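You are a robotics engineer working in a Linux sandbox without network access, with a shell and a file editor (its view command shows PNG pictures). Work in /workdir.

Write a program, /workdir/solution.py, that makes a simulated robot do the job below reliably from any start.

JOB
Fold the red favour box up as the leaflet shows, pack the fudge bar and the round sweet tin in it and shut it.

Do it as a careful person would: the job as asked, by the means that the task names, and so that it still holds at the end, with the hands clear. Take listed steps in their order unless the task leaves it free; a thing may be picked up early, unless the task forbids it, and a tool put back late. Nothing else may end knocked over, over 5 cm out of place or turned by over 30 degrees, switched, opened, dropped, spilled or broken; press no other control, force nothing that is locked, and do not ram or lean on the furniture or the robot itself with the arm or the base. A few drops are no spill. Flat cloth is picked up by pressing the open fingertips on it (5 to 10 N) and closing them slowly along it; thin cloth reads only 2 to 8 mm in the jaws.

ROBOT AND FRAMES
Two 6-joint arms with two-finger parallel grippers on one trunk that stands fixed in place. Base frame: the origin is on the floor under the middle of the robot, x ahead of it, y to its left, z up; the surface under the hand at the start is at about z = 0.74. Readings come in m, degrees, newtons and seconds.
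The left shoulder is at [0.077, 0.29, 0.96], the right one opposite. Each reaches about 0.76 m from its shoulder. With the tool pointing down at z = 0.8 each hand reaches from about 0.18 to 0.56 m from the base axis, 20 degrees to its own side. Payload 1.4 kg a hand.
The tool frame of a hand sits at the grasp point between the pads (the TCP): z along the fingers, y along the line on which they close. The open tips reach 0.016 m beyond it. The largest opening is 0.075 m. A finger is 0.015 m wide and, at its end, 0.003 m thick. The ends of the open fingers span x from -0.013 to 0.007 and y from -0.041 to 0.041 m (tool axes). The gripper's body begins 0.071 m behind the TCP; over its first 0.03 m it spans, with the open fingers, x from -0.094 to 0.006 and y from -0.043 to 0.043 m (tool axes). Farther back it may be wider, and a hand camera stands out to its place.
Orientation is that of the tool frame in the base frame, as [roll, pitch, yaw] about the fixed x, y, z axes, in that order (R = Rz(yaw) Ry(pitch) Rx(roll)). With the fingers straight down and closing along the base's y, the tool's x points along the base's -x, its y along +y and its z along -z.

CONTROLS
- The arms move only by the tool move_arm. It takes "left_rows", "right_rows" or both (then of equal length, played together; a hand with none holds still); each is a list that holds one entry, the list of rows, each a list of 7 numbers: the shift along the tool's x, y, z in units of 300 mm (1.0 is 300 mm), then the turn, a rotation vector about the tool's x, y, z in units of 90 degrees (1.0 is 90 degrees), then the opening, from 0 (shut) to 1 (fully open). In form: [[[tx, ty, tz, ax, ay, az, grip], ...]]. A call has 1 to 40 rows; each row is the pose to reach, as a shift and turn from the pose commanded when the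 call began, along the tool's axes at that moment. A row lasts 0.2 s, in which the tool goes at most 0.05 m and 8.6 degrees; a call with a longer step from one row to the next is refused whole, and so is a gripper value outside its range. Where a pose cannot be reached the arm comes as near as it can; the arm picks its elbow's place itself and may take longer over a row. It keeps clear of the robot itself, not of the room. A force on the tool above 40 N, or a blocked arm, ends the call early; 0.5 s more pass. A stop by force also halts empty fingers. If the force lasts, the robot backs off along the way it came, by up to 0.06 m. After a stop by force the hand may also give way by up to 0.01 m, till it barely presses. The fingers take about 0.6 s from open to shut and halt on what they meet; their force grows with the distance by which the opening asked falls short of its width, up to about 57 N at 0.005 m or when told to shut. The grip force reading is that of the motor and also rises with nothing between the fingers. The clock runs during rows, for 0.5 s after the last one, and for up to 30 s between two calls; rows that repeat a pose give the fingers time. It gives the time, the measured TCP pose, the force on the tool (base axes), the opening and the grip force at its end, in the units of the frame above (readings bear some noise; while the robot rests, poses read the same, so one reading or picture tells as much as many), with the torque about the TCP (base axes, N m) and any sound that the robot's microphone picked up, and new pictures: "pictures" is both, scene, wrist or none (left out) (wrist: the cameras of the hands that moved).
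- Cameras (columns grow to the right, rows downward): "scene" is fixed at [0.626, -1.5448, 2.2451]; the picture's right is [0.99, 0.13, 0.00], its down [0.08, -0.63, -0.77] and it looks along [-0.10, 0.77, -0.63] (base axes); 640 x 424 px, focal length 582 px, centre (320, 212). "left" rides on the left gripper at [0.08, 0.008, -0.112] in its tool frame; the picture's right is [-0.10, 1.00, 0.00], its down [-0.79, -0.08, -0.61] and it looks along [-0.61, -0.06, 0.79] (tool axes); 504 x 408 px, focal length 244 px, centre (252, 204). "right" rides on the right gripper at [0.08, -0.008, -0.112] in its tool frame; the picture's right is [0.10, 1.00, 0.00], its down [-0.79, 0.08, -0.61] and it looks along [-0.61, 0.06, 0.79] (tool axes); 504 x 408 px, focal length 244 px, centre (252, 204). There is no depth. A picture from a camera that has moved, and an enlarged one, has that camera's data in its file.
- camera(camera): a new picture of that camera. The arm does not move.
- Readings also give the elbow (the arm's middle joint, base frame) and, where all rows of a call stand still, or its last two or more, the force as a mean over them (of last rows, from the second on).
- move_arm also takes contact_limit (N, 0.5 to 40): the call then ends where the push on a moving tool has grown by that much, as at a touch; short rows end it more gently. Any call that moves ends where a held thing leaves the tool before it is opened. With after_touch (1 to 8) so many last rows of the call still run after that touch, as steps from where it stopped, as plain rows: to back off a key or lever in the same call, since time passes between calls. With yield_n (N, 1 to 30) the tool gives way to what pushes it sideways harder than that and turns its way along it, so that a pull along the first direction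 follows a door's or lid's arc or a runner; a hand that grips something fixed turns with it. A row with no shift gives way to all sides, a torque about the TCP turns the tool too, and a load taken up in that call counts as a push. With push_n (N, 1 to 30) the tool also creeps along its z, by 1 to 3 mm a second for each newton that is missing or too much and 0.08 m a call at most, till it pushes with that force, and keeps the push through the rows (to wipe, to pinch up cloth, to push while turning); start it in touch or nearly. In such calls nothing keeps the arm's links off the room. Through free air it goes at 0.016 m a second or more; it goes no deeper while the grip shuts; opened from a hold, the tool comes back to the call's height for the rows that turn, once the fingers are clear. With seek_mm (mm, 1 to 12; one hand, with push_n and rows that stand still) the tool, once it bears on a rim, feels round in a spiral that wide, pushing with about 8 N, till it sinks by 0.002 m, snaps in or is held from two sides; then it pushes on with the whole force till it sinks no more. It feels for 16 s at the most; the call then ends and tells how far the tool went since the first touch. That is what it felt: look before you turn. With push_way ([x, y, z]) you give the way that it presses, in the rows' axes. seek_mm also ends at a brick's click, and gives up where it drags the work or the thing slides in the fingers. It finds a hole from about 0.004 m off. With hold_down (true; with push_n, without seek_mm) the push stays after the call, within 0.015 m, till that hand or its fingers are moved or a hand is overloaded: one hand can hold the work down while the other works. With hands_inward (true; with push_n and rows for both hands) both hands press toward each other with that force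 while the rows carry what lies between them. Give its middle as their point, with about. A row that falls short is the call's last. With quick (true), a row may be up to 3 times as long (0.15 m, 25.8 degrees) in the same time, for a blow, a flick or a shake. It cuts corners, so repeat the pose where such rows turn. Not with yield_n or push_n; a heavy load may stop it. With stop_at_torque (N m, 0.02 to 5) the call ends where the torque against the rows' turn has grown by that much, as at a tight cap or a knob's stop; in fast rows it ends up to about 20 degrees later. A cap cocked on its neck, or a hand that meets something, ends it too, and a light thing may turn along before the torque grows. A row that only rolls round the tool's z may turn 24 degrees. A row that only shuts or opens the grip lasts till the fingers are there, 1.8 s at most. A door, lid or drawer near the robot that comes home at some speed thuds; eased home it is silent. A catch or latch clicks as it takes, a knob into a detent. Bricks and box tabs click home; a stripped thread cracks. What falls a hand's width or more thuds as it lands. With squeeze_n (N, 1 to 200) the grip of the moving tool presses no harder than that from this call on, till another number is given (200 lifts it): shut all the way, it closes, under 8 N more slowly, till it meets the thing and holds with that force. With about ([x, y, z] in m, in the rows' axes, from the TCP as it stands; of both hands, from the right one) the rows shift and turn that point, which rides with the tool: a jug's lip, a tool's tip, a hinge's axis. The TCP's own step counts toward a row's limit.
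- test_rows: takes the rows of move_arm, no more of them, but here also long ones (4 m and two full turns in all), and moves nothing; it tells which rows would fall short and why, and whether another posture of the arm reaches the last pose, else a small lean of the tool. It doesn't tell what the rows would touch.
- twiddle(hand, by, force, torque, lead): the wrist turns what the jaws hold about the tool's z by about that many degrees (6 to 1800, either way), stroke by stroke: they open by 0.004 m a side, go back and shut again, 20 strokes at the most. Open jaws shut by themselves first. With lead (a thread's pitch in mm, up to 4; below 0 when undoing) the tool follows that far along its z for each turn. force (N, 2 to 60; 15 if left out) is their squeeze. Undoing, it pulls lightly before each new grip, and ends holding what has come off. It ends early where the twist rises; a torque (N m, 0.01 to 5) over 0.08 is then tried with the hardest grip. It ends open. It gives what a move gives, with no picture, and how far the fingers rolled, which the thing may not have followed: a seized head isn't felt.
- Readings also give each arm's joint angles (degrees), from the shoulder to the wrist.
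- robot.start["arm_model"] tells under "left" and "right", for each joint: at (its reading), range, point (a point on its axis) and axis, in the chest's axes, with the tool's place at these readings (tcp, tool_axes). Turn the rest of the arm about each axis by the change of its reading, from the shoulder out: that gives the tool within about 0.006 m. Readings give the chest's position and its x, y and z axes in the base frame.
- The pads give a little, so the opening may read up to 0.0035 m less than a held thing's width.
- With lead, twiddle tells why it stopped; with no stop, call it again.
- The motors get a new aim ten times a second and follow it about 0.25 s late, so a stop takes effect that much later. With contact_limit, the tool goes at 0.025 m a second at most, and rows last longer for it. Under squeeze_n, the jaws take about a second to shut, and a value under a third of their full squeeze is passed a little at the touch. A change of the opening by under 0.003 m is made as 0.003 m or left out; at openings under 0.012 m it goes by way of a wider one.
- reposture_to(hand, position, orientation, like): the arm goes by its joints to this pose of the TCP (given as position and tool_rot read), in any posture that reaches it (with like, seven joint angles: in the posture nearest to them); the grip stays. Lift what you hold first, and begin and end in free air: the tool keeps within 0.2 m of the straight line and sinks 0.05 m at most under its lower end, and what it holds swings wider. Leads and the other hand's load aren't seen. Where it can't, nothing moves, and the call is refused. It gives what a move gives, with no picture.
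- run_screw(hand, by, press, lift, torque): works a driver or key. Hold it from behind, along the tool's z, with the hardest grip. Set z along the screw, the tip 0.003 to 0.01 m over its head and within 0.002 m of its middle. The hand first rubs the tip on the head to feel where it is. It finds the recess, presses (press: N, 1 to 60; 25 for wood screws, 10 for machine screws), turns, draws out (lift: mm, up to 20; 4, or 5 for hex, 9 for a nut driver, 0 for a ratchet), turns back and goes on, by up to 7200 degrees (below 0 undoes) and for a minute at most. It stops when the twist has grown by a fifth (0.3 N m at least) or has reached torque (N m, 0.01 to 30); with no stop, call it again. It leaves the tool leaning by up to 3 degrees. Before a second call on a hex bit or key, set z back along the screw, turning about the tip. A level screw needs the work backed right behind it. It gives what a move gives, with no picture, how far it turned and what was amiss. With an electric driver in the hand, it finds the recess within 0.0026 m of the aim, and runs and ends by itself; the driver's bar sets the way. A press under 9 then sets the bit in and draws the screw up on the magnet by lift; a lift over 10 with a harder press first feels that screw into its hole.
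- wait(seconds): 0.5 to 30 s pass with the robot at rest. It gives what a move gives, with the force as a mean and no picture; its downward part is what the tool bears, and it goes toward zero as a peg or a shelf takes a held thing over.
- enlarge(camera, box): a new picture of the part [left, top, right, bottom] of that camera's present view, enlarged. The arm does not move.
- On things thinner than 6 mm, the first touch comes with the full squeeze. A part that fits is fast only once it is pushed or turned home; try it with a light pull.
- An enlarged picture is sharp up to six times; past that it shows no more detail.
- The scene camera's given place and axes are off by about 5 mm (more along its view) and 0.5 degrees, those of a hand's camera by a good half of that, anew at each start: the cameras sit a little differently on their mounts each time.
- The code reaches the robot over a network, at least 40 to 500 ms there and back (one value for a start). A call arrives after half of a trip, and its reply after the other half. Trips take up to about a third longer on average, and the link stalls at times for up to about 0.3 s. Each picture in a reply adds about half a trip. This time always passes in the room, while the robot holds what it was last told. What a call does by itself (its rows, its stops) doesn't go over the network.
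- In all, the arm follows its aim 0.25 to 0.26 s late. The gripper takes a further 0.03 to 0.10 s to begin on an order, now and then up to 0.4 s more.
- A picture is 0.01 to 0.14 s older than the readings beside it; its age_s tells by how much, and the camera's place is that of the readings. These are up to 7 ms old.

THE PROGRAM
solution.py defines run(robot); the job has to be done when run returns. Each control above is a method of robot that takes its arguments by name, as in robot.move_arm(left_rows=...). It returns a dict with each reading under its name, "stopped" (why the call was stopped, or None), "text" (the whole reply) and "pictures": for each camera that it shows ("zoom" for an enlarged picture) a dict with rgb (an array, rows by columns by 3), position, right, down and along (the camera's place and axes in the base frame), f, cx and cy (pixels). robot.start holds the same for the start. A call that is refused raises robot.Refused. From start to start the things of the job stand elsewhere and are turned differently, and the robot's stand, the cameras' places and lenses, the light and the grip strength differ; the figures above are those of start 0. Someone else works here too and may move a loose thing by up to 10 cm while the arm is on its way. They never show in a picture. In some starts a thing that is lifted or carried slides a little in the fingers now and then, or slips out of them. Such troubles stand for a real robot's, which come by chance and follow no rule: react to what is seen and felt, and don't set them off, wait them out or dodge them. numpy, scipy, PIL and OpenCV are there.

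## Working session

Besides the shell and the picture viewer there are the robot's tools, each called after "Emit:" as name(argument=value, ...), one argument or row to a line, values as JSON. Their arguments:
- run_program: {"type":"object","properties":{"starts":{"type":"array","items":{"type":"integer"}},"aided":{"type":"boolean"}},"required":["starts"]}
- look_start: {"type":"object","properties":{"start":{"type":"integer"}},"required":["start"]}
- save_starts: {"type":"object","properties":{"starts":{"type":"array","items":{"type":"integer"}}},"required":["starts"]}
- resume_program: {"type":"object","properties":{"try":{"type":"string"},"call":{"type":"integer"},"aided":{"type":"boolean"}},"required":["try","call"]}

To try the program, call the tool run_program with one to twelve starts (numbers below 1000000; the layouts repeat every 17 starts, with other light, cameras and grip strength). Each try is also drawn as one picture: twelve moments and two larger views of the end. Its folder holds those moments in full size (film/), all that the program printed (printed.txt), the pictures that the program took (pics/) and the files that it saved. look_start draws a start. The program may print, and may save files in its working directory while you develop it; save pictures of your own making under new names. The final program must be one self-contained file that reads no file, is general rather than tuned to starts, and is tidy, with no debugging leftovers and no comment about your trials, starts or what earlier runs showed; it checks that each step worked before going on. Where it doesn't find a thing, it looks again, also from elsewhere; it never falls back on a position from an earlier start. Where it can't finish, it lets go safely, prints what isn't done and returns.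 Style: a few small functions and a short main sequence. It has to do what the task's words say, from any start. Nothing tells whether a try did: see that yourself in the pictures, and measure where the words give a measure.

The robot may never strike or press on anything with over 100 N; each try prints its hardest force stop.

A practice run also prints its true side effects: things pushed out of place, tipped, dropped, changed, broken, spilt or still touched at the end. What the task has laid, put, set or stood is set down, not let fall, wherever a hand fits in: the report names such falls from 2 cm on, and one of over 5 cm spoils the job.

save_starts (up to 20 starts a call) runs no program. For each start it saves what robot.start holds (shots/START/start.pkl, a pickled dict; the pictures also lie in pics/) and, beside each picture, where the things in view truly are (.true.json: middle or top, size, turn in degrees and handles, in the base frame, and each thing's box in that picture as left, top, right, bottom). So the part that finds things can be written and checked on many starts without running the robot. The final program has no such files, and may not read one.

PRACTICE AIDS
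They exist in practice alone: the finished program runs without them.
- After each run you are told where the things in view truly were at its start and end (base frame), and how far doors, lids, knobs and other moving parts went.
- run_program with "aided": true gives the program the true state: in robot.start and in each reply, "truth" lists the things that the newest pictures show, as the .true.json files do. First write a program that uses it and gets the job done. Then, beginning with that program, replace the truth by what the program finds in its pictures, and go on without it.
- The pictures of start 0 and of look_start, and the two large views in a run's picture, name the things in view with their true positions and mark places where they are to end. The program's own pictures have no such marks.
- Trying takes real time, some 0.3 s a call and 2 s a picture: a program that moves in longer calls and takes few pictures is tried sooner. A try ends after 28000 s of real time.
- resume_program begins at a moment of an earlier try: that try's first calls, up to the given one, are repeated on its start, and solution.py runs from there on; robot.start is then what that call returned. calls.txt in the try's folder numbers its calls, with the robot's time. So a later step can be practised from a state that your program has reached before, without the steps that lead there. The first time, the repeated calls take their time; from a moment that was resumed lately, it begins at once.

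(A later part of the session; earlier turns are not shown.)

```bash
cd /workdir/runs/034_start15; grep -il "click\|sound" * 2>/dev/null; tail -12 calls.txt | cut -c1-200; cd ../../dev;  python3 -c "
from util import *
d='/workdir/runs/034_start15/'
f=sorted(glob.glob(d+'z*.png'),key=lambda s:int(s.split('/z')[1][:-4]))
montage([f[2]]+f[-3:],4,'/workdir/pics/z.png',.75)"
```

```text
148 324.7 s camera
149 326.2 s move_arm
150 326.3 s camera
151 327.7 s move_arm
152 327.8 s camera
153 329.1 s move_arm
154 329.2 s camera
155 329.3 s enlarge
156 331.3 s move_arm
157 331.3 s camera
158 332.9 s move_arm
159 332.9 s camera
```

View /workdir/pics/z.png

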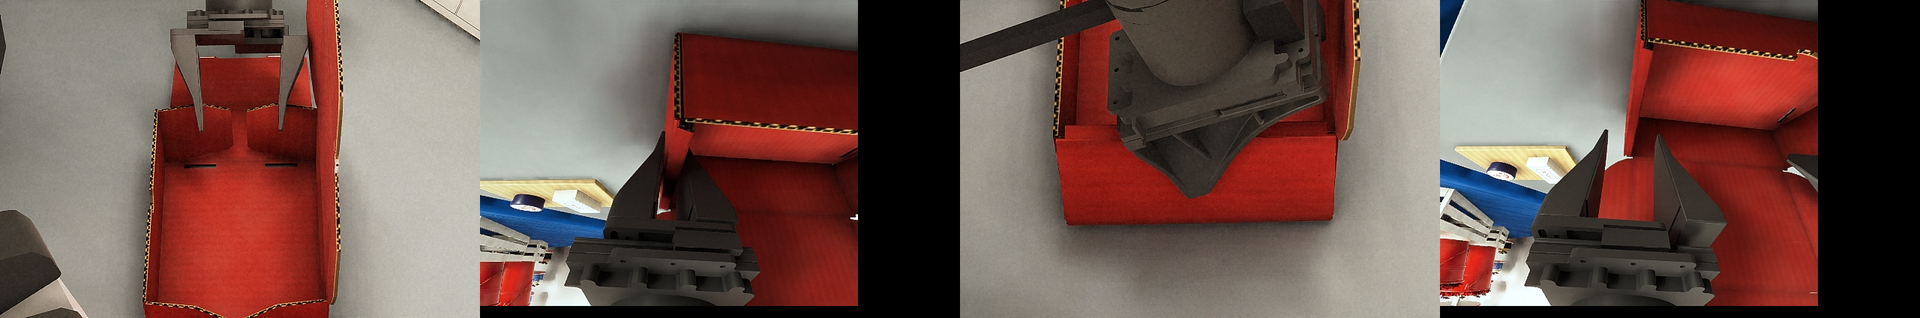

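```bash
cd /workdir/dev; python3 - <<'EOF'
s=open('harness.py').read()
s=s.replace("    if r.get('stopped') and LOCAL","    for k in r:\n        if 'sound' in k or 'hear' in k: print('  SOUND',DEV['n'],k,r[k])\n    if 'click' in r.get('text',''): print('  CLICK',DEV['n'],[l for l in r['text'].split('\\n') if 'click' in l])\n    if r.get('stopped') and LOCAL")
open('harness.py','w').write(s)
s=open('sim.py').read()
s=s.replace('''solimp=".99 .999 .001"/></equality>''','''solimp=".99 .999 .001"/>{''.join(f'<connect name="{n}" site1="{n}a" site2="{n}b" active="false" solref=".02 1" solimp=".97 .97 .001"/>' for n in FOOT)}</equality>''')
s=s.replace("""<freejoint name="floor"/>'""","""<freejoint name="floor"/><site name="lefta" pos="-.1013 0 .0018"/><site name="righta" pos=".1013 0 .0018"/>'""")
s=s.replace("                l=apply(inv(p.hinge),o)","                    g+=f'<site name=\"{nm.split()[0]}b\" pos=\"{np.sign(o[0,0])*.2435} 0 0\"/>'\n                l=apply(inv(p.hinge),o)")
s=s.replace("            if k%10==9:\n","            if k%10==9:\n                for h in FOOT:\n                    if norm(d.site(h+'a').xpos-d.site(h+'b').xpos)<.004: d.eq_active[m.equality(h).id]=1\n")
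open('sim.py','w').write(s)
s=open('exp.py').read()
s+='''
def hold_side(b,side,s,y=0):
    rig=b.rig;B=rig.box;A=np.concatenate([B@tips_at((s*.1047,y,.026),closing_along(g*X)) for g in(1,-1)]);A=A[A[:,2,2]<-cos(40)]
    cost=b.strain(Step(A,rig.panels(),-10*Z,.01,True))[1].sum(0);T=A[cost.argmin()];print('hold',b.hand[0],cost.min().round(),(-T[:3,2]@B[:3,:3]).round(1))
    b.travel(pose(.06*Z)@T,jaws=.04);b.move([T,T],jaws=[.04,0]);show(b,'closed')
def st_top(rig):
    a=rig.right;sync(rig);park(rig.left);P=tips_at(apply(rig.box,(.104,0,.068)),leaning(rig,(.2,-.4,.9),25));c=a.strain(Step(P,rig.panels(),-10*Z))[1].sum(0);T=P[c.argmin()]
    a.travel(pose(.02*Z)@T,jaws=0);a.trim();a.move([T,T],force=[0*Z,-20*Z]);look(rig.left);show(a,'top');off(a);look(rig.left);show(a)
def st_e2(rig):
    hold_side(rig.right,'right',1);rig.right.move([rig.right.goal],force=-10*Z)
    for end,e in(('back',1),('front',-1)): sweep(rig.left,f'left {end} ear',(-155,e*(102 if e>0 else 92)),162)
def st_rl(rig):
    a=rig.left;s=-1;side='left';b=rig.right;sync(rig);B=rig.box;n=f'{side} inner wall';G=b.goal;E=B@pose(-s*.108*X)
    S=[free(rig,(s*x,0,z),k and chain(side,*k)) for x,z,k in((268,14,None),(192,14,(30,4,3)),(188,40,(34,8,7)))]
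    S+=[touch(rig,n,(s*x,0),chain(side,*k),f,off) for x,k,f,off in((200,(42,6,5),1,0),(203,(60,7,6),1.5,0),(205,(78,8,7),2,0),(205,(96,10,8),2.5,0),(205,(70,3,2),0,0),(205,(42,0,0),0,8))]
    P=plan(a,S,side);a.travel(P[0],jaws=0);b.move([pose(.002*Z)@E@spin(Y,-s*12)@inv(E)@G]);show(b,'tilted')
    go(a,S,P,1,2);b.move([G,G],force=[0*Z,-15*Z]);go(a,S,P,2,7);b.shoot();show(a,'raised');go(a,S,P,7,9,.02);look(b);show(a)
def st_sl(rig): roll_side(rig.left,'left',-1);let_go(rig.right);look(rig.right)
'''
open('exp.py','w').write(s)
EOF
python3 go.py local 15 cal,w4,bars,sr,top,e2,rl,sl | tail -36
```

```text
33 8 r tip 96 -1 25 err 0 -1 -1 F 0 0 5 w28.2/2 [383 228 -0 -90 0] row:89 rwt:82 riw:73 Lf+mid/lfe=12 Lf-mid/lbe=21 Rf-/row=7 Rf+/riw=5
34 9 r tip 105 -1 24 err 0 -1 0 F 0 0 5 w10.5/6 [383 228 -0 -90 0] fw:91 rwt:70 riw:108 Lf+mid/lfe=13 Lf-mid/lbe=21 Rf-/row=36 Rf+/riw=39
36 nipped r tip 105 -1 24 err 0 -1 0 F 0 0 6 w8.2/57 [383 228 -0 -90 0] riw:112 Lf+mid/lfe=13 Lf-mid/lbe=20 Rf-/row=57 Rf+/riw=57
38 free r tip 104 -5 93 err -1 -2 0 F 0 0 0 w40.0/0 [383 228 2 -91 1] rwt:77 riw:102 Lf+mid/lfe=13 Lf-mid/lbe=23 Rf-/row=57 Rf+/riw=57
MARK sr 40 t=73 [383 228 -0 -90 0] fw:83 bw:83 rfe:89 rbe:89 row:89 rwt:77 riw:102 lfe:67 lbe:64 low:2 llw:8
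45 top r tip 106 -6 62 err 2 -6 -6 F 2 0 21 w-1.8/48 [383 228 -0 -90 0] rwt:82 riw:97 Lf+mid/lfe=12 Lf-mid/lbe=19 Rf+/rwt=12 Rf-/rwt=9
47  r tip 110 -8 102 err 0 -1 0 F 0 0 0 w-1.8/48 [383 228 -0 -90 0] Rf+/rwt=12 Rf-/rwt=9
MARK top 47 t=86 [383 228 -0 -90 0] fw:83 bw:83 rfe:89 rbe:89 row:89 rwt:81 riw:98 lfe:67 lbe:64 low:1 llw:8
hold r 6.0 [ 0.  -0.6  0.8]
49 closed r tip 104 0 28 err 0 0 2 F -1 -1 3 w8.5/57 [383 229 -0 -90 0] riw:100 Rf-/row=58 Rf+/riw=58
plan left back ear l
52 swept l tip -59 55 37 err -2 1 -1 F -2 -1 0 w-1.8/47 [387 228 0 -92 0] rwt:79 riw:102 lbe:156 Rf-/row=62 Rf+/riw=63 Lf+/lbe=1 Lf-/lbe=3
54  l tip -120 15 42 err 0 0 0 F 0 0 0 w-1.8/48 [387 228 -0 -92 0] lbe:84 Lf-/lbe=2 Rf-/row=62 Rf+/riw=62
plan left front ear l
56 swept l tip -59 -54 26 err -2 -1 -1 F -2 1 1 w-1.8/47 [386 227 -0 -91 0] lfe:162 Rf-/row=62 Rf+/riw=61 Lf-/lfe=1 Lf+/lfe=3
58  l tip -120 -15 31 err 0 0 0 F 0 0 0 w-1.8/48 [385 227 -0 -90 0] lfe:87 Lf+/lfe=2 Rf-/row=58 Rf+/riw=57
MARK e2 58 t=106 [385 227 -0 -90 0] fw:83 bw:83 rfe:89 rbe:89 row:89 rwt:79 riw:102 lfe:87 lbe:84 llw:8
plan left l
60 tilted r tip 111 -2 27 err 1 -1 -1 F 0 0 -1 w8.4/57 [382 225 22 -91 11] low:-1 Rf-/row=65 Rf+/riw=65
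64 raised l tip -91 1 94 err 0 1 0 F -2 1 0 w-1.8/47 [384 226 0 -91 0] rwt:77 riw:104 lfe:89 lbe:89 low:88 lwt:20 liw:15 Rf-/row=70 Rf+/riw=65 Lf+sh/liw=8 Lf+mid/liw=1 Lf+/liw=2
66  l tip -188 0 58 err 0 0 0 F 0 0 0 w-1.8/48 [384 226 -0 -91 0] lfe:87 lbe:84 low:39 lwt:4 liw:4 Rf-/row=58 Rf+/riw=58 Lf+/liw=2
MARK rl 66 t=121 [384 226 -0 -91 0] fw:83 bw:83 rfe:90 rbe:90 row:90 rwt:77 riw:104 lfe:87 lbe:84 low:39 lwt:4 liw:4 llw:7
plan left l
[[-6 -6 -4 -4 -2  0  0  0  0]
 [-5 -5 -5 -5 -4 -3 -3 -3 -3]
 [ 7  7  8  8  9 10 10 10 10]]
68 4 l tip -101 5 78 err 2 2 1 F -1 1 2 w70.0/0 [384 226 -0 -91 0] rwt:74 riw:107 lfe:90 lbe:90 low:90 lwt:35 liw:27 Rf-/row=64 Rf+/riw=61 Lf-/liw=2
69 5 l tip -88 2 65 err 5 1 1 F -1 1 2 w60.0/0 [384 226 -0 -91 0] lwt:53 liw:36 Rf-/row=64 Rf+/riw=61 Lf-/liw=3
70 6 l tip -86 1 50 err 5 1 0 F -1 0 3 w50.0/0 [384 226 -0 -91 0] lwt:67 liw:48 Rf-/row=64 Rf+/riw=61 Lf-/liw=3
71 7 l tip -93 0 34 err 2 0 0 F 1 0 4 w38.0/0 [383 226 -0 -90 0] low:87 lwt:76 liw:65 Rf-/row=64 Rf+/riw=61 Lf-/liw=4 Lf+/low=5
72 8 l tip -97 0 26 err -1 0 0 F 0 0 5 w28.2/2 [383 226 -0 -90 0] lwt:81 liw:75 Rf-/row=64 Rf+/riw=61 Lf-/liw=4 Lf+/low=4
73 9 l tip -104 0 25 err 1 0 1 F 0 -1 10 w10.6/7 [383 226 -0 -90 0] low:89 lwt:70 liw:108 Rf-/row=58 Rf+/riw=57 Lf+/low=27 Lf-/liw=30
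75 nipped l tip -105 0 25 err 0 0 1 F -3 -1 9 w8.2/57 [383 226 -0 -90 0] liw:111 Rf-/row=58 Rf+/riw=57 Lf+/low=61 Lf-/liw=62
77 free l tip -105 -3 93 err 1 0 0 F 0 0 0 w40.0/0 [383 226 -0 -90 0] rwt:73 riw:108 lwt:76 liw:103 Rf-/row=58 Rf+/riw=57 Lf+/low=57 Lf-/liw=55
MARK sl 79 t=142 [383 226 -0 -91 0] fw:83 bw:83 rfe:89 rbe:89 row:89 rwt:76 riw:103 lfe:89 lbe:89 low:89 lwt:76 liw:103 llw:7
 real 34s
```

```bash
cd /workdir/dev; python3 go.py real 15 top,e2,rl,sl from=sr@034
```

```text
resume try 034_start15 call 159
```

Emit:
resume_program(
  try="034_start15",
  call=159,
  aided=true,
)

```text
start 15: the program ran to its end; ended at 401 s after 33 calls; force stops 1, the hardest at 42 N; side effects: favour right side is still touched; favour right inner is still touched; favour left side is still touched; favour left roll is still touched; favour left inner is still touched; picture: runs/035_start15/film.png
truly, at the start (base frame, m): red favour box middle [0.346, 0.249, 0.741], turned -38.0 degrees; fudge bar middle [0.623, -0.015, 0.758], turned -164.0 degrees; red favour box inside top [0.348, 0.252, 0.743], turned -38.0 degrees; round sweet tin middle [0.645, -0.118, 0.759], turned -168.0 degrees; water jug middle [0.531, -0.629, 0.865], turned 135.0 degrees; red favour box left outer wall middle [0.235, 0.335, 0.741], turned to 0.0 degrees (shut 90.0, open 0.0); red favour box front wall middle [0.286, 0.171, 0.741], turned to 0.0 degrees (shut 90.0, open 0.0); red favour box left front ear middle [0.18, 0.254, 0.741], turned to -0.0 degrees (shut 90.0, open 0.0); red favour box left wall top middle [0.206, 0.357, 0.741], turned to 0.0 degrees (shut 90.0, open 0.0); red favour box back wall middle [0.407, 0.327, 0.741], turned to -0.0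 degrees (shut 90.0, open 0.0); red favour box left back ear middle [0.299, 0.409, 0.741], turned to 0.0 degrees (shut 90.0, open 0.0); red favour box left inner wall middle [0.178, 0.379, 0.741], turned to 0.0 degrees (shut 90.0, open 0.0); red favour box right outer wall middle [0.457, 0.163, 0.741], turned to 0.0 degrees (shut 90.0, open 0.0); red favour box right front ear middle [0.393, 0.089, 0.741], turned to -0.0 degrees (shut 90.0, open 0.0); red favour box right back ear middle [0.513, 0.244, 0.741], turned to 0.0 degrees (shut 90.0, open 0.0); red favour box lid middle [0.466, 0.404, 0.741], turned to 0.0 degrees (shut 90.0, open 0.0)
truly, at the end (base frame, m): red favour box middle [0.379, 0.23, 0.741], turned -89.0 degrees; fudge bar middle [0.623, -0.015, 0.758], turned -164.0 degrees; red favour box inside top [0.383, 0.23, 0.743], turned -89.0 degrees; round sweet tin middle [0.645, -0.118, 0.759], turned -168.0 degrees; red favour box right inner wall middle [0.381, 0.128, 0.777], turned to 110.3 degrees (shut 90.0, open 0.0); red favour box right outer wall middle [0.381, 0.122, 0.774], turned to 90.1 degrees (shut 90.0, open 0.0); red favour box left inner wall middle [0.377, 0.307, 0.805], turned to 16.3 degrees (shut 90.0, open 0.0); red favour box right wall top middle [0.381, 0.125, 0.808], turned to 69.7 degrees (shut 90.0, open 0.0); red favour box left wall top middle [0.376, 0.342, 0.807], turned to 84.9 degrees (shut 90.0, open 0.0); red favour box right front ear middle [0.341, 0.124, 0.776], turned to 89.7 degrees (shut 90.0, open 0.0); red favour box right back ear middle [0.421, 0.126, 0.776], turned to 89.7 degrees (shut 90.0, open 0.0); red favour box left outer wall middle [0.376, 0.342, 0.774], turned to 83.7 degrees (shut 90.0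, open 0.0); red favour box left front ear middle [0.336, 0.335, 0.776], turned to 88.5 degrees (shut 90.0, open 0.0); red favour box left back ear middle [0.416, 0.337, 0.776], turned to 88.5 degrees (shut 90.0, open 0.0); red favour box left lid wing middle [0.453, 0.353, 0.872], turned to 11.3 degrees (shut 90.0, open 0.0); red favour box front wall middle [0.309, 0.228, 0.774], turned to 83.7 degrees (shut 90.0, open 0.0)
truly, parts that move: red favour box left outer wall turns from 90 (shut) to 0 (open) degrees: 0 at the start, 0 to 91.6 on the way, 83.7 at the end; red favour box front wall turns from 90 (shut) to 0 (open) degrees: 0 at the start, 0 to 89.1 on the way, 83.7 at the end; red favour box left front ear turns from 90 (shut) to 0 (open) degrees: -0 at the start, -0 to 171.6 on the way, 88.5 at the end; red favour box left wall top turns from 90 (shut) to 0 (open) degrees: 0 at the start, 0 to 84.9 on the way, 84.9 at the end; red favour box back wall turns from 90 (shut) to 0 (open) degrees: -0 at the start, -0 to 89.7 on the way, 83.6 at the end; red favour box left back ear turns from 90 (shut) to 0 (open) degrees: 0 at the start, 0 to 161.7 on the way, 88.5 at the end; red favour box left inner wall turns from 90 (shut) to 0 (open) degrees: 0 at the start, 0 to 16.3 on the way, 16.3 at the end; red favour box right outer wall turns from 90 (shut) to 0 (open) degrees: 0 at the start, 0 to 90.4 on the way, 90.1 at the end
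```

```bash
cd /workdir/dev; W=170 ./last.sh 4 .7
```

```text
/workdir/runs/035_start15
164 top r tip 109 -7 63 err 5 -7 -5 F 4 -2 18 w0.0/39 [375 235 -0 -89 0] bw:84 lbe:73 
166  r tip 111 -8 103 err -2 1 0 F 1 -1 -1 w0.0/38 [375 235 -0 -89 0] fw:84 
MARK top 166 t=345 [375 235 -0 -89 0] fw:84 bw:84 rfe:90 rbe:90 row:90 rwt:69 riw:109 lfe:75 lbe:73 llw:11
hold r 3.0 [ 0.  -0.2  1. ]
168 closed r tip 104 1 26 err -1 1 0 F -2 0 3 w8.4/51 [375 234 -0 -89 0] riw:111 
plan left back ear l
171 swept l tip -58 55 40 err 0 1 3 F 0 -4 2 w0.0/39 [376 234 1 -89 0] lbe:162 
173  l tip -122 22 41 err -2 1 0 F 2 -2 0 w0.0/39 [376 234 1 -89 0] lbe:82 
plan left front ear l
175 swept l tip -57 -58 28 err 1 -5 1 F -1 1 -1 w0.0/39 [376 234 1 -89 0] lfe:172 
177  l tip -121 -17 30 err -2 3 -1 F 1 -1 0 w0.0/39 [376 234 1 -89 0] lfe:88 
MARK e2 177 t=371 [376 234 1 -89 0] fw:84 bw:84 rfe:90 rbe:90 row:90 rwt:69 riw:111 lfe:88 lbe:82 llw:11
plan left l
179 tilted r tip 113 -2 26 err 3 -1 -2 F -1 2 1 w8.4/51 [374 227 21 -88 11] 
183 raised l tip -94 0 92 err -3 0 -3 F -3 -1 2 w0.0/39 [378 230 1 -89 0] lfe:103 lbe:103 low:92 lwt:13 liw:9 
185  l tip -191 0 60 err -1 3 2 F 2 0 1 w0.0/38 [379 230 -0 -89 0] lfe:87 lbe:82 low:43 lwt:1 liw:1 
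MARK rl 185 t=388 [379 230 -0 -89 0] fw:84 bw:84 rfe:90 rbe:90 row:90 rwt:70 riw:110 lfe:87 lbe:82 low:43 llw:11
plan left l
[[-6 -6 -4 -2  0  0  0  0  0]
 [-6 -5 -4 -3 -4 -4 -3 -3 -3]
 [ 5  7  8  9  9  9 10 10 10]]
188 4 l tip -103 -9 79 err -1 1 1 F -2 1 0 w68.3/0 [379 230 -0 -89 0] lfe:95 lbe:95 low:91 lwt:47 liw:13 
190 5 l tip -85 -2 70 err 9 -2 0 F 0 3 1 w59.8/0 [379 230 -0 -89 0] lfe:92 lbe:92 lwt:75 liw:11 
  NOTE 191 stopped in row 2 (left hand): the force on the tool passed its limit at 42 N (the readings are from after the stop); the commanded pose is now the measured one
<run_path>.Failed: the left hand was stopped on its way
191  l tip -91 -1 63 err 0 0 0 F 1 -5 15 w50.4/1 [379 230 -0 -89 0] lfe:88 lbe:88 low:84 lwt:85 liw:16 
191  r tip 101 -2 25 err 1 2 -1 F 1 -1 4 w8.4/50 [379 230 -0 -89 0] 
```

```bash
cd /workdir/dev; cat >> exp.py <<'EOF'
def close(a,at,half):
    rig=a.rig;sh=a.shoot();t=rig.tracker;t.state[JITTER]=0;T,M=t.camera(sh,t.state);p=apply(inv(T@M)@rig.box,at);u,v=project(sh,p);w=sh.focal*half/p[2]
    save(rig.call('enlarge',camera=a.hand,box=[int(max(0,u-w*1.25)),int(max(0,v-w)),int(min(504,u+w*1.25)),int(min(408,v+w))])['pictures']['zoom']['rgb'])
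def peek(a,eye,at):
    rig=a.rig;M=rig.tracker.mounts[a.hand];e,p=apply(rig.box,[eye,at]);A=ATTITUDES[(ATTITUDES@M)[:,:3,2]@unit(p-e)>cos(25)];P=pose(e)@A@pose(-M[:3,3])
    up=np.array([apply(inv(T@M),p)[1] for T in P]);P=P[up<-.01];c=a.strain(Step(P,rig.panels(),0*Z,JAWS))[1].sum(0);print('peek',c.min().round());a.travel(P[c.argmin()])
def st_top(rig):
    a=rig.right;b=rig.left;sync(rig);peek(b,(-.02,-.02,.17),(.1,-.02,0));close(b,(.1,-.03,.003),.035)
    A=leaning(rig,(.1,-.3,.9),25);P=tips_at(apply(rig.box,(.099,0,.068)),A[abs(A[:,:3,0]@rig.box[:3,0])>.7]);c=a.strain(Step(P,rig.panels(),-10*Z))[1].sum(0);T=P[c.argmin()];print(c.min(),T[:3,:3].T@rig.box[:3,:3])
    a.travel(pose(.02*Z)@T,jaws=0);a.trim()
    for f in(10,20,30): a.move([T,T],force=[-f*Z/2,-f*Z]);look(b);show(a,'top')
    off(a);close(b,(.1,-.03,.003),.035);show(a)
    hold_side(a,'right',1);T=a.goal
    for w in(.0088,.013,.0095): a.move([T]*3,jaws=w,force=-20*Z*(w<.01));look(b);show(a,w)
    close(b,(.1,-.03,.003),.035);let_go(a);look(b);show(a)
EOF
python3 go.py local 15 top from=sr | tail; python3 go.py real 15 top from=sr@034
```

```text
peek 284.0
Failed: there is no free way for the left hand
40  l tip -97 11 95 err 0 0 0 F 0 0 0 w63.3/0 [383 228 -0 -90 0] fw:83 bw:83 lbe:64 Lf+mid/lfe=12 Lf-mid/lbe=19
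40  r tip 104 -6 93 err -1 -2 0 F 0 0 0 w40.0/0 [383 228 -0 -90 0] 
 real 7s
resume try 034_start15 call 159
```

```bash
cd /workdir/dev; sed -i 's/peek(b,(-.02,-.02,.17),(.1,-.02,0));//' exp.py; python3 go.py local 15 top from=sr | tail -12; python3 go.py real 15 top from=sr@034
```

```text
46 top r tip 102 -5 64 err 3 -5 -4 F 0 0 0 w-1.8/48 [383 228 -0 -90 0] fw:83 bw:83 lbe:64 low:2 Lf+mid/lfe=12 Lf-mid/lbe=19 Rf+/rwt=0
48 top r tip 102 -5 63 err 3 -5 -5 F 0 1 10 w-1.8/48 [383 228 -0 -90 0] rwt:80 riw:99 Rf+/rwt=6 Rf-/rwt=4
50 top r tip 102 -5 63 err 3 -5 -5 F 1 1 21 w-1.8/48 [383 228 -0 -90 0] rwt:82 riw:97 Rf+/rwt=14 Rf-/rwt=10
53  r tip 105 -7 102 err 0 -1 0 F 0 0 0 w-1.8/48 [383 228 -0 -90 0] Rf+/rwt=12 Rf-/rwt=9
hold r 6.0 [ 0.  -0.6  0.8]
55 closed r tip 105 0 28 err 0 0 2 F 1 -1 4 w8.5/57 [383 229 -0 -90 0] riw:100 Rf-/row=58 Rf+/riw=57
57 0.0088 r tip 105 -6 10 err 4 -12 -16 F 0 2 4 w9.1/4 [378 225 -0 -91 0] low:0 Rf-/row=58 Rf+/riw=56
59 0.013 r tip 103 1 18 err 2 -3 -8 F 0 0 0 w13.0/0 [378 224 -0 -90 0] rwt:80 Rf-/row=4 Rf+/riw=5
61 0.0095 r tip 105 -4 8 err 4 -14 -18 F 0 2 3 w9.7/3 [374 224 -0 -91 0] Rf-/row=6 Rf+/riw=4
65  r tip 105 -4 68 err 0 0 0 F 0 0 0 w40.0/0 [374 224 -0 -91 0] Rf-/row=57 Rf+/riw=58
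MARK top 65 t=95 [374 224 -0 -91 0] fw:83 bw:83 rfe:89 rbe:89 row:89 rwt:80 riw:99 lfe:67 lbe:64 llw:8
 real 4s
resume try 034_start15 call 159
```

Emit:
resume_program(
  try="034_start15",
  call=159,
  aided=true,
)

```text
start 15: the program ran to its end; ended at 358 s after 25 calls; force stops 0; side effects: favour left front ear is still touched; favour right side is still touched; favour right inner is still touched; picture: runs/036_start15/film.png
truly, at the start (base frame, m): red favour box middle [0.346, 0.249, 0.741], turned -38.0 degrees; fudge bar middle [0.623, -0.015, 0.758], turned -164.0 degrees; red favour box inside top [0.348, 0.252, 0.743], turned -38.0 degrees; round sweet tin middle [0.645, -0.118, 0.759], turned -168.0 degrees; water jug middle [0.531, -0.629, 0.865], turned 135.0 degrees; red favour box left outer wall middle [0.235, 0.335, 0.741], turned to 0.0 degrees (shut 90.0, open 0.0); red favour box front wall middle [0.286, 0.171, 0.741], turned to 0.0 degrees (shut 90.0, open 0.0); red favour box left front ear middle [0.18, 0.254, 0.741], turned to -0.0 degrees (shut 90.0, open 0.0); red favour box left wall top middle [0.206, 0.357, 0.741], turned to 0.0 degrees (shut 90.0, open 0.0); red favour box back wall middle [0.407, 0.327, 0.741], turned to -0.0 degrees (shut 90.0, open 0.0); red favour box left back ear middle [0.299, 0.409, 0.741], turned to 0.0 degrees (shut 90.0, open 0.0); red favour box left inner wall middle [0.178, 0.379, 0.741], turned to 0.0 degrees (shut 90.0, open 0.0); red favour box right outer wall middle [0.457, 0.163, 0.741], turned to 0.0 degrees (shut 90.0, open 0.0); red favour box right front ear middle [0.393, 0.089, 0.741], turned to -0.0 degrees (shut 90.0, open 0.0); red favour box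 right back ear middle [0.513, 0.244, 0.741], turned to 0.0 degrees (shut 90.0, open 0.0); red favour box lid middle [0.466, 0.404, 0.741], turned to 0.0 degrees (shut 90.0, open 0.0)
truly, at the end (base frame, m): red favour box middle [0.372, 0.206, 0.777], turned -90.0 degrees; fudge bar middle [0.623, -0.015, 0.758], turned -164.0 degrees; red favour box inside top [0.377, 0.206, 0.777], turned -90.0 degrees; round sweet tin middle [0.645, -0.118, 0.759], turned -168.0 degrees; red favour box right inner wall middle [0.384, 0.124, 0.826], turned to 84.4 degrees (shut 90.0, open 0.0); red favour box right front ear middle [0.344, 0.107, 0.834], turned to 89.3 degrees (shut 90.0, open 0.0); red favour box right outer wall middle [0.382, 0.102, 0.821], turned to 88.1 degrees (shut 90.0, open 0.0); red favour box right wall top middle [0.392, 0.108, 0.853], turned to 66.7 degrees (shut 90.0, open 0.0); red favour box left front ear middle [0.342, 0.322, 0.808], turned to 78.2 degrees (shut 90.0, open 0.0); red favour box right back ear middle [0.422, 0.105, 0.811], turned to 89.3 degrees (shut 90.0, open 0.0); red favour box left back ear middle [0.421, 0.322, 0.784], turned to 72.4 degrees (shut 90.0, open 0.0); red favour box left outer wall middle [0.372, 0.346, 0.762], turned to 4.0 degrees (shut 90.0, open 0.0); red favour box left wall top middle [0.373, 0.382, 0.76], turned to 0.9 degrees (shut 90.0, open 0.0); red favour box front wall middle [0.314, 0.212, 0.827], turned to 83.3 degrees (shut 90.0, open 0.0); red favour box left lid wing middle [0.483, 0.34, 0.865], turned to 11.3 degrees (shut 90.0, open 0.0); red favour box left inner wall middle [0.373, 0.418, 0.759], turned to 0.7 degrees (shut 90.0, open 0.0)
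truly, parts that move: red favour box left outer wall turns from 90 (shut) to 0 (open) degrees: 0 at the start, 0 to 4.1 on the way, 4 at the end; red favour box front wall turns from 90 (shut) to 0 (open) degrees: 0 at the start, 0 to 83.6 on the way, 83.3 at the end; red favour box left front ear turns from 90 (shut) to 0 (open) degrees: -0 at the start, -0 to 79.1 on the way, 78.2 at the end; red favour box left wall top turns from 90 (shut) to 0 (open) degrees: 0 at the start, 0 to 0.9 on the way, 0.9 at the end; red favour box back wall turns from 90 (shut) to 0 (open) degrees: -0 at the start, -0 to 83.6 on the way, 83.3 at the end; red favour box left back ear turns from 90 (shut) to 0 (open) degrees: 0 at the start, 0 to 73 on the way, 72.4 at the end; red favour box left inner wall turns from 90 (shut) to 0 (open) degrees: 0 at the start, 0 to 0.7 on the way, 0.7 at the end; red favour box right outer wall turns from 90 (shut) to 0 (open) degrees: 0 at the start, 0 to 90.3 on the way, 88.1 at the end
```

```bash
cd /workdir/dev; W=170 ./last.sh 4 1
```

```text
/workdir/runs/036_start15
0.07201337376411637 [[ 1.   0.2 -0.2]
 [ 0.1 -1.  -0.1]
 [-0.2  0.1 -1. ]]
165 top r tip 105 -5 67 err 6 -5 -1 F -2 1 11 w0.0/39 [375 235 -0 -89 0] lbe:73 
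167 top r tip 105 -6 65 err 6 -6 -3 F 0 1 18 w0.0/39 [375 235 -0 -89 0] 
169 top r tip 106 -8 63 err 7 -8 -5 F 2 0 23 w0.0/39 [375 235 -0 -89 0] 
172  r tip 107 -8 102 err -2 1 -1 F -1 1 -1 w0.0/39 [375 235 -0 -89 0] 
hold r 3.0 [ 0.  -0.3  1. ]
174 closed r tip 102 0 25 err -3 0 -1 F 3 -2 1 w8.5/49 [375 236 1 -89 0] fw:84 bw:84 riw:110 
176 0.0088 r tip 103 -11 9 err 6 -11 -17 F 4 -2 0 w9.1/20 [373 227 1 -88 0] 
178 0.013 r tip 101 -8 20 err 0 -3 -6 F -2 2 -1 w12.6/1 [378 232 7 -88 5] riw:107 
180 0.0095 r tip 102 -15 5 err 9 -11 -21 F 0 -1 0 w11.0/3 [378 224 1 -88 0] riw:110 
184  r tip 85 -8 62 err -1 -2 -3 F 0 2 -2 w39.9/1 [373 207 36 -90 18] row:88 rwt:67 riw:84 lfe:79 low:4 
MARK top 184 t=358 [373 207 36 -90 18] fw:83 bw:83 rfe:89 rbe:89 row:88 rwt:67 riw:84 lfe:79 lbe:72 low:4 llw:11
```

View /workdir/pics/z.png

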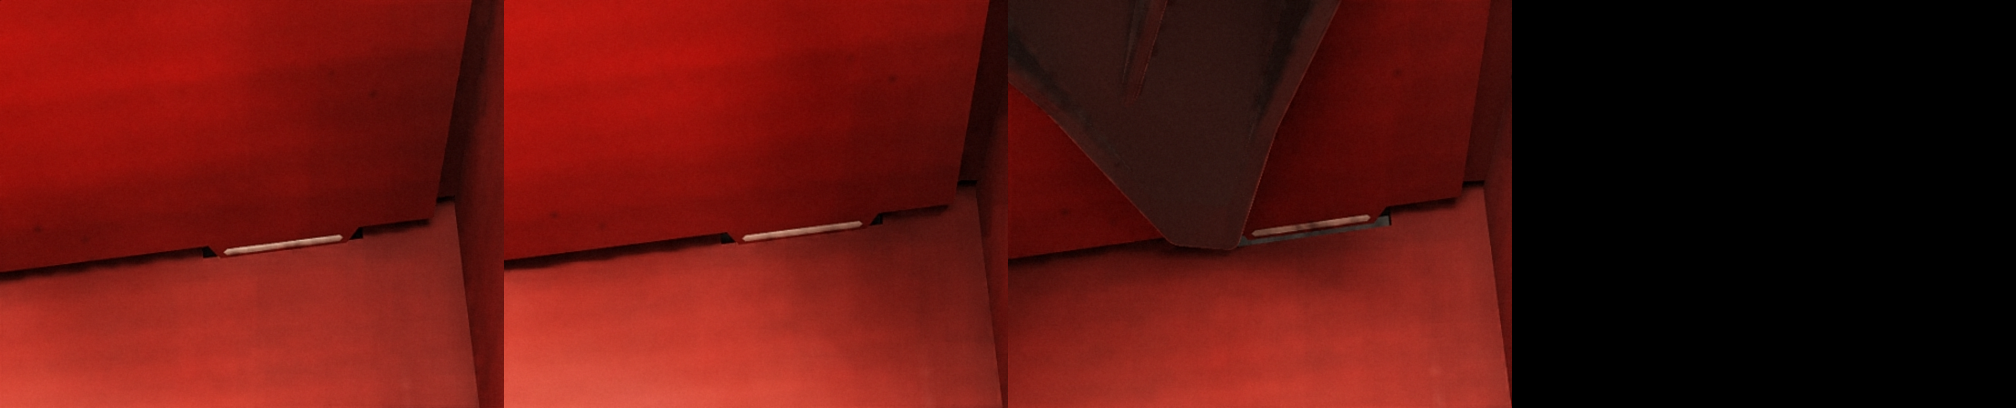

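```bash
cd /workdir/dev; python3 - <<'EOF'
s=open('sim.py').read()
s=s.replace("K=1.3,yld=30","K=4.5,yld=29").replace("k=K*np.ptp(l[abs(l[:,1])<1e-4,0])","k=K*np.ptp(l[abs(l[:,1])<1e-4,0])*(.5 if 'top' in nm or 'inner' in nm else 1)").replace('damping="{k*.03}" frictionloss="{k*.085}"','damping="{k*.02}" frictionloss="{k*.075}"')
s=s.replace("m.qpos_spring[s.ci]=np.clip(m.qpos_spring[s.ci],.62*(d.qpos[s.ci]-s.yld),d.qpos[s.ci]+1.1*s.yld)","q=d.qpos[s.ci];s.rest=np.clip(s.rest,.62*(q-s.yld),q+1.1*s.yld);m.qpos_spring[s.ci]=np.clip(s.rest,.96*q-.22,q+.22)")
s=s.replace("        s.cmd={};s.q={}","        s.rest=np.zeros(16);s.cmd={};s.q={}").replace("<.004: d.eq_active","<.0012: d.eq_active")
s=s.replace("""mesh(nm,fing(i,j,sd),DARK,H+f'f{sd:+d}'[:2]+t)""","""mesh(nm,fing(i,j,sd),DARK,H+f'f{sd:+d}'[:2]+t).replace('/>',' friction=".5"/>' if t else '/>')""")
open('sim.py','w').write(s)
s=open('exp.py').read()
s=s.replace("s.m.qpos_spring[i]=np.radians(ang[abbr(c)]-5)","s.rest[CREASES.index(c)]=np.radians(ang[abbr(c)]+(3 if 'wall' in c and abbr(c)[0] in 'fb' else -3))")
s=s.replace("return 1.3*crease_length(c)*np.radians(np.clip(k-rig.tracker.angle(c)+5,0,26+k/3))","return 4.5*crease_length(c)*np.radians(np.clip(k-rig.tracker.angle(c)+4,0,20))")
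i=s.index('def roll_side(');j=s.index('def st_rr')
s=s[:i]+'''def roll_side(a,side,s):
    rig=a.rig;b=rig.other(a);sync(rig);B=rig.box;out=s*B[:3,0];n=f'{side} inner wall'
    def make(sg):
        S=[]
        for x,k,off,jaws,tol,f in((216,None,12,0,70,(0,0)),(214,(58,10,8),0,0.02,60,(-2,0)),(213,(78,20,12),0,.06,45,(-2,-1)),(212,(91,50,12),0,JAWS,30,(-2,-2)),(211,(91,76,13),0,JAWS,20,(-2,-3)),(212,(91,95,25),0,JAWS,0,(-1,-3)),(214,(90,95,48),0,.058,0,(0,-3))):
            P=rig.panels(k and chain(side,*k));S.append(finger(apply(P[n],np.array((s*x,0,-1.4-off))/1000),out,jaws,tol,P,f[0]*out+f[1]*Z,sg))
        for x,z,jaws,k,f in((86,24,.028,(90,66),-4),(100,22,.01,(90,90),-5)):
            S.append(finger(apply(B,np.array((s*x,0,z))/1000),out,jaws,0,rig.panels(chain(side,90,*k)),f*Z,sg))
        return S
    S,P=either(a,make,side);a.travel(P[0],jaws=0)
    for i,j in((1,4),(4,6),(6,8),(8,9)): go(a,S,P,i,j);a.shoot();show(a,j)
    a.move([P[-1]]*2,force=-6*Z,jaws=0);a.shoot();show(a,'nipped')
    a.move([P[-1],P[-1],pose(.06*Z)@P[-1]],jaws=[0,.04,.04]);look(a);show(a,'free')
EDGE=unit(np.array((-.032,0,-.033)))
def seat(a,side,s):
    rig=a.rig;b=rig.other(a);B=rig.box;e=ATTITUDES[:,:3,:3]@EDGE@B[:3,:3];A=ATTITUDES[(s*e[:,0]>.5)&(e[:,2]>0)&(e[:,2]<.3)];pt=(-.018,0,.001)
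    P=pose(apply(B,(s*.101,0,.068)))@A@pose(np.negative(pt));c=a.strain(Step(P,rig.panels(),-10*Z,0,False))[1].sum(0);T=P[c.argmin()];print('seat',c.min(),(T[:3,:3]@EDGE@B[:3,:3]).round(2),(-T[:3,2]@B[:3,:3]).round(2))
    a.travel(pose(.02*Z)@T,jaws=0);a.trim()
    for f in(10,20,30): a.move([T,T],force=[-f*Z/2,-f*Z],point=pt);look(b);show(a,'top',pt)
    off(a);close(b,(s*.1,-.03,.003),.035);look(a);show(a)
'''+s[j:]
s+='''
def st_sr(rig): roll_side(rig.right,'right',1)
def st_pr(rig): seat(rig.right,'right',1);off(rig.left);look(rig.left)
def st_sl(rig): roll_side(rig.left,'left',-1)
def st_pl(rig): seat(rig.left,'left',-1)
'''
open('exp.py','w').write(s)
EOF
python3 go.py local 15 cal,w4,bars,sr,pr,e2,rl,sl,pl | tail -n +8 | cut -c1-170; python3 go.py real 15 sr,pr,e2,rl,sl,pl from=bars@034
```

```text
MARK w4 18 t=34 [381 231 19 -89 17] fw:68 bw:55 rfe:68 rbe:67 row:38 lfe:67 lbe:66 llw:8
22 bars l tip -76 -15 100 err 0 0 0 F 0 0 0 w75.0/0 [378 231 -0 -89 0] fw:76 bw:58 rfe:76 lfe:73 Lf+mid/lfe=15
24 bars l tip -77 14 72 err -1 14 -1 F 1 5 14 w75.1/1 [378 230 1 -89 0] bw:80 rbe:74 lbe:69 Lf-/lbe=19 Lf-mid/lbe=8
26 bars l tip -82 19 62 err -6 15 -3 F -3 4 29 w65.6/2 [378 231 5 -89 3] fw:82 lbe:65 low:3 Lf-/lbe=17 Lf-mid/lbe=5 Lf+mid/lfe=14
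MARK bars 27 t=55 [378 231 5 -89 3] fw:82 bw:79 rfe:76 rbe:75 row:39 lfe:72 lbe:65 low:3 llw:8
plan right r 7:c8
30 4 r tip 109 1 72 err 0 0 0 F 3 0 2 w74.9/1 [377 230 6 -89 3] fw:84 rfe:89 rbe:89 row:87 rwt:55 riw:20 Lf+mid/lfe=13 Lf-/lbe=21 Rf+mid/riw=1 Rf+/riw=6 Lf-mid/lbe=2
32 6 r tip 106 0 50 err -4 0 1 F 1 0 4 w75.0/0 [377 230 -0 -89 0] rwt:59 riw:60 lfe:70 lbe:60 Lf+mid/lfe=9 Lf-/lbe=18 Lf-mid/lbe=2 Rf+/riw=4
34 8 r tip 96 0 27 err -4 0 3 F -1 0 7 w28.2/2 [378 230 -0 -89 0] rwt:52 riw:101 Lf+mid/lfe=9 Lf-/lbe=18 Rf+/riw=7 Rf-/row=6
36 9 r tip 103 0 26 err -2 0 4 F 0 -1 11 w12.6/30 [378 230 -0 -89 0] row:89 riw:120 Lf+mid/lfe=11 Lf-/lbe=18 Rf-/row=38 Rf+/riw=34
38 nipped r tip 106 0 25 err 1 0 3 F 0 0 11 w8.1/57 [377 229 -0 -89 0] bw:82 rwt:57 riw:123 lfe:68 lbe:55 Lf+mid/lfe=16 Lf-/lbe=19 Rf-/row=78 Rf+/riw=84
40 free r tip 105 -3 82 err 2 -2 0 F 1 0 1 w40.0/0 [378 229 5 -89 3] bw:80 rfe:83 rbe:80 row:54 rwt:39 riw:72 lfe:70 lbe:62 Lf+mid/lfe=17 Lf-/lbe=22 Rf-/row=62 Rf+/riw=64
MARK sr 40 t=71 [378 229 5 -89 3] fw:84 bw:80 rfe:83 rbe:80 row:54 rwt:39 riw:72 lfe:70 lbe:62 low:3 llw:7
seat 7.702709745612599 [0.9 0.4 0.2] [0.6 0.1 0.8]
44 top r tip 101 0 69 err 0 0 1 F 1 -1 12 w-1.8/47 [378 229 -0 -89 0] rfe:79 rbe:77 row:38 riw:79 lbe:58 Lf+mid/lfe=8 Lf-/lbe=21 Rf+/riw=2 Rf-/riw=12
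46 top r tip 101 0 69 err 0 0 1 F -1 0 21 w-1.9/47 [378 229 -0 -89 0] Lf+mid/lfe=8 Lf-/lbe=19 Rf-/riw=21
48 top r tip 101 0 68 err 0 0 0 F -1 1 30 w-1.9/47 [378 229 -0 -89 0] Lf+mid/lfe=9 Lf-/lbe=17 Rf-/riw=30
52  r tip 91 -8 102 err 0 0 0 F 0 0 0 w-1.8/48 [378 229 5 -89 3] rbe:75 rwt:29 riw:64 lbe:62 Lf+mid/lfe=10 Lf-/lbe=21 Rf-/riw=30
MARK pr 54 t=83 [371 230 -0 -86 0] fw:76 bw:63 rfe:76 rbe:75 row:38 rwt:29 riw:64 lfe:71 lbe:66 low:2 llw:7
hold r 3.0 [-0.  -0.2  1. ]
56 closed r tip 137 1 39 err 32 1 13 F 5 -2 22 w2.3/57 [365 265 16 -84 8] row:8 rwt:7 riw:91 lbe:73 Lf+mid/lfe=6 Lf-/lbe=20 Rf-/riw=71 Rf+/riw=62 Lf-mid/lbe=1
plan left back ear l
59 swept l tip -58 68 39 err -1 0 -1 F -1 -2 0 w-1.8/47 [372 276 5 -87 3] fw:75 bw:56 row:3 rwt:0 riw:96 lbe:165 Rf+/riw=63 Rf-/riw=80 Lf-mid/lbe=1 Lf-/lbe=17 Lf+/lbe=1
61  l tip -71 29 54 err 1 -4 0 F 0 -1 0 w-1.8/47 [372 277 0 -87 0] bw:55 row:0 lbe:95 Lf-/lbe=4 Rf+/riw=68 Rf-/riw=89
plan left front ear l
63 swept l tip -58 -57 29 err -1 0 0 F -2 1 1 w-1.8/47 [366 280 7 -85 3] bw:57 row:3 lfe:157 lbe:89 Lf-/lbe=2 Rf+/riw=64 Rf-/riw=83 Lf-/lfe=1 Lf+/lfe=2
65  l tip -116 -16 38 err 0 0 0 F 0 0 0 w-1.8/48 [366 281 5 -85 3] lfe:83 low:1 Lf+/lfe=2 Rf+/riw=62 Rf-/riw=72
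MARK e2 65 t=103 [366 281 5 -85 3] fw:73 bw:57 rfe:75 rbe:74 row:3 riw:95 lfe:83 lbe:88 llw:7
plan left l
  STOP force [ -2. -16.  37.]
Failed: the right hand was stopped on its way
67  l tip -268 0 14 err 0 0 0 F 0 0 0 w-1.8/48 [369 286 14 -86 8] row:8 rwt:16 riw:67 Rf+/riw=76 Rf-/riw=73
67  r tip 178 0 35 err 0 0 0 F 1 -1 6 w2.3/57 [369 286 14 -86 8] 
 real 21s
resume try 034_start15 call 139
```

Emit:
resume_program(
  try="034_start15",
  call=139,
  aided=true,
)

```text
start 15: the program ran to its end; ended at 418 s after 71 calls; force stops 0; side effects: favour right side is still touched; favour right roll is still touched; favour right inner is still touched; picture: runs/037_start15/film.png
truly, at the start (base frame, m): red favour box middle [0.346, 0.249, 0.741], turned -38.0 degrees; fudge bar middle [0.623, -0.015, 0.758], turned -164.0 degrees; red favour box inside top [0.348, 0.252, 0.743], turned -38.0 degrees; round sweet tin middle [0.645, -0.118, 0.759], turned -168.0 degrees; water jug middle [0.531, -0.629, 0.865], turned 135.0 degrees; red favour box left outer wall middle [0.235, 0.335, 0.741], turned to 0.0 degrees (shut 90.0, open 0.0); red favour box front wall middle [0.286, 0.171, 0.741], turned to 0.0 degrees (shut 90.0, open 0.0); red favour box left front ear middle [0.18, 0.254, 0.741], turned to -0.0 degrees (shut 90.0, open 0.0); red favour box left wall top middle [0.206, 0.357, 0.741], turned to 0.0 degrees (shut 90.0, open 0.0); red favour box back wall middle [0.407, 0.327, 0.741], turned to -0.0 degrees (shut 90.0, open 0.0); red favour box left back ear middle [0.299, 0.409, 0.741], turned to 0.0 degrees (shut 90.0, open 0.0); red favour box left inner wall middle [0.178, 0.379, 0.741], turned to 0.0 degrees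 (shut 90.0, open 0.0); red favour box right outer wall middle [0.457, 0.163, 0.741], turned to 0.0 degrees (shut 90.0, open 0.0); red favour box right front ear middle [0.393, 0.089, 0.741], turned to -0.0 degrees (shut 90.0, open 0.0); red favour box right back ear middle [0.513, 0.244, 0.741], turned to 0.0 degrees (shut 90.0, open 0.0); red favour box lid middle [0.466, 0.404, 0.741], turned to 0.0 degrees (shut 90.0, open 0.0)
truly, at the end (base frame, m): red favour box middle [0.39, 0.282, 0.743], turned -102.0 degrees; fudge bar middle [0.623, -0.015, 0.758], turned -164.0 degrees; red favour box inside top [0.394, 0.281, 0.744], turned -102.0 degrees; round sweet tin middle [0.645, -0.118, 0.759], turned -168.0 degrees; red favour box right wall top middle [0.355, 0.111, 0.754], turned to 58.0 degrees (shut 90.0, open 0.0); red favour box right inner wall middle [0.357, 0.121, 0.786], turned to 46.1 degrees (shut 90.0, open 0.0); red favour box right outer wall middle [0.361, 0.144, 0.747], turned to 7.0 degrees (shut 90.0, open 0.0); red favour box left front ear middle [0.366, 0.402, 0.782], turned to 74.2 degrees (shut 90.0, open 0.0); red favour box right back ear middle [0.422, 0.155, 0.782], turned to 65.6 degrees (shut 90.0, open 0.0); red favour box right front ear middle [0.317, 0.177, 0.782], turned to 65.2 degrees (shut 90.0, open 0.0); red favour box left back ear middle [0.469, 0.384, 0.782], turned to 67.9 degrees (shut 90.0, open 0.0); red favour box left outer wall middle [0.419, 0.42, 0.743], turned to 0.0 degrees (shut 90.0, open 0.0); red favour box left wall top middle [0.426, 0.455, 0.743], turned to 0.6 degrees (shut 90.0, open 0.0); red favour box left inner wall middle [0.433, 0.489, 0.743], turned to 0.2 degrees (shut 90.0, open 0.0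); red favour box left lid wing middle [0.536, 0.374, 0.86], turned to 11.5 degrees (shut 90.0, open 0.0); red favour box front wall middle [0.315, 0.297, 0.774], turned to 71.4 degrees (shut 90.0, open 0.0)
truly, parts that move: red favour box left outer wall turns from 90 (shut) to 0 (open) degrees: 0 at the start, 0 to 1.8 on the way, 0 at the end; red favour box front wall turns from 90 (shut) to 0 (open) degrees: 0 at the start, 0 to 90.3 on the way, 71.4 at the end; red favour box left front ear turns from 90 (shut) to 0 (open) degrees: -0 at the start, -0 to 155.8 on the way, 74.2 at the end; red favour box left wall top turns from 90 (shut) to 0 (open) degrees: 0 at the start, 0 to 0.9 on the way, 0.6 at the end; red favour box back wall turns from 90 (shut) to 0 (open) degrees: -0 at the start, -0 to 89.7 on the way, 63.2 at the end; red favour box left back ear turns from 90 (shut) to 0 (open) degrees: 0 at the start, 0 to 76.6 on the way, 67.9 at the end; red favour box left inner wall turns from 90 (shut) to 0 (open) degrees: 0 at the start, 0 to 0.2 on the way, 0.2 at the end; red favour box right outer wall turns from 90 (shut) to 0 (open) degrees: 0 at the start, 0 to 90.4 on the way, 7 at the end
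```

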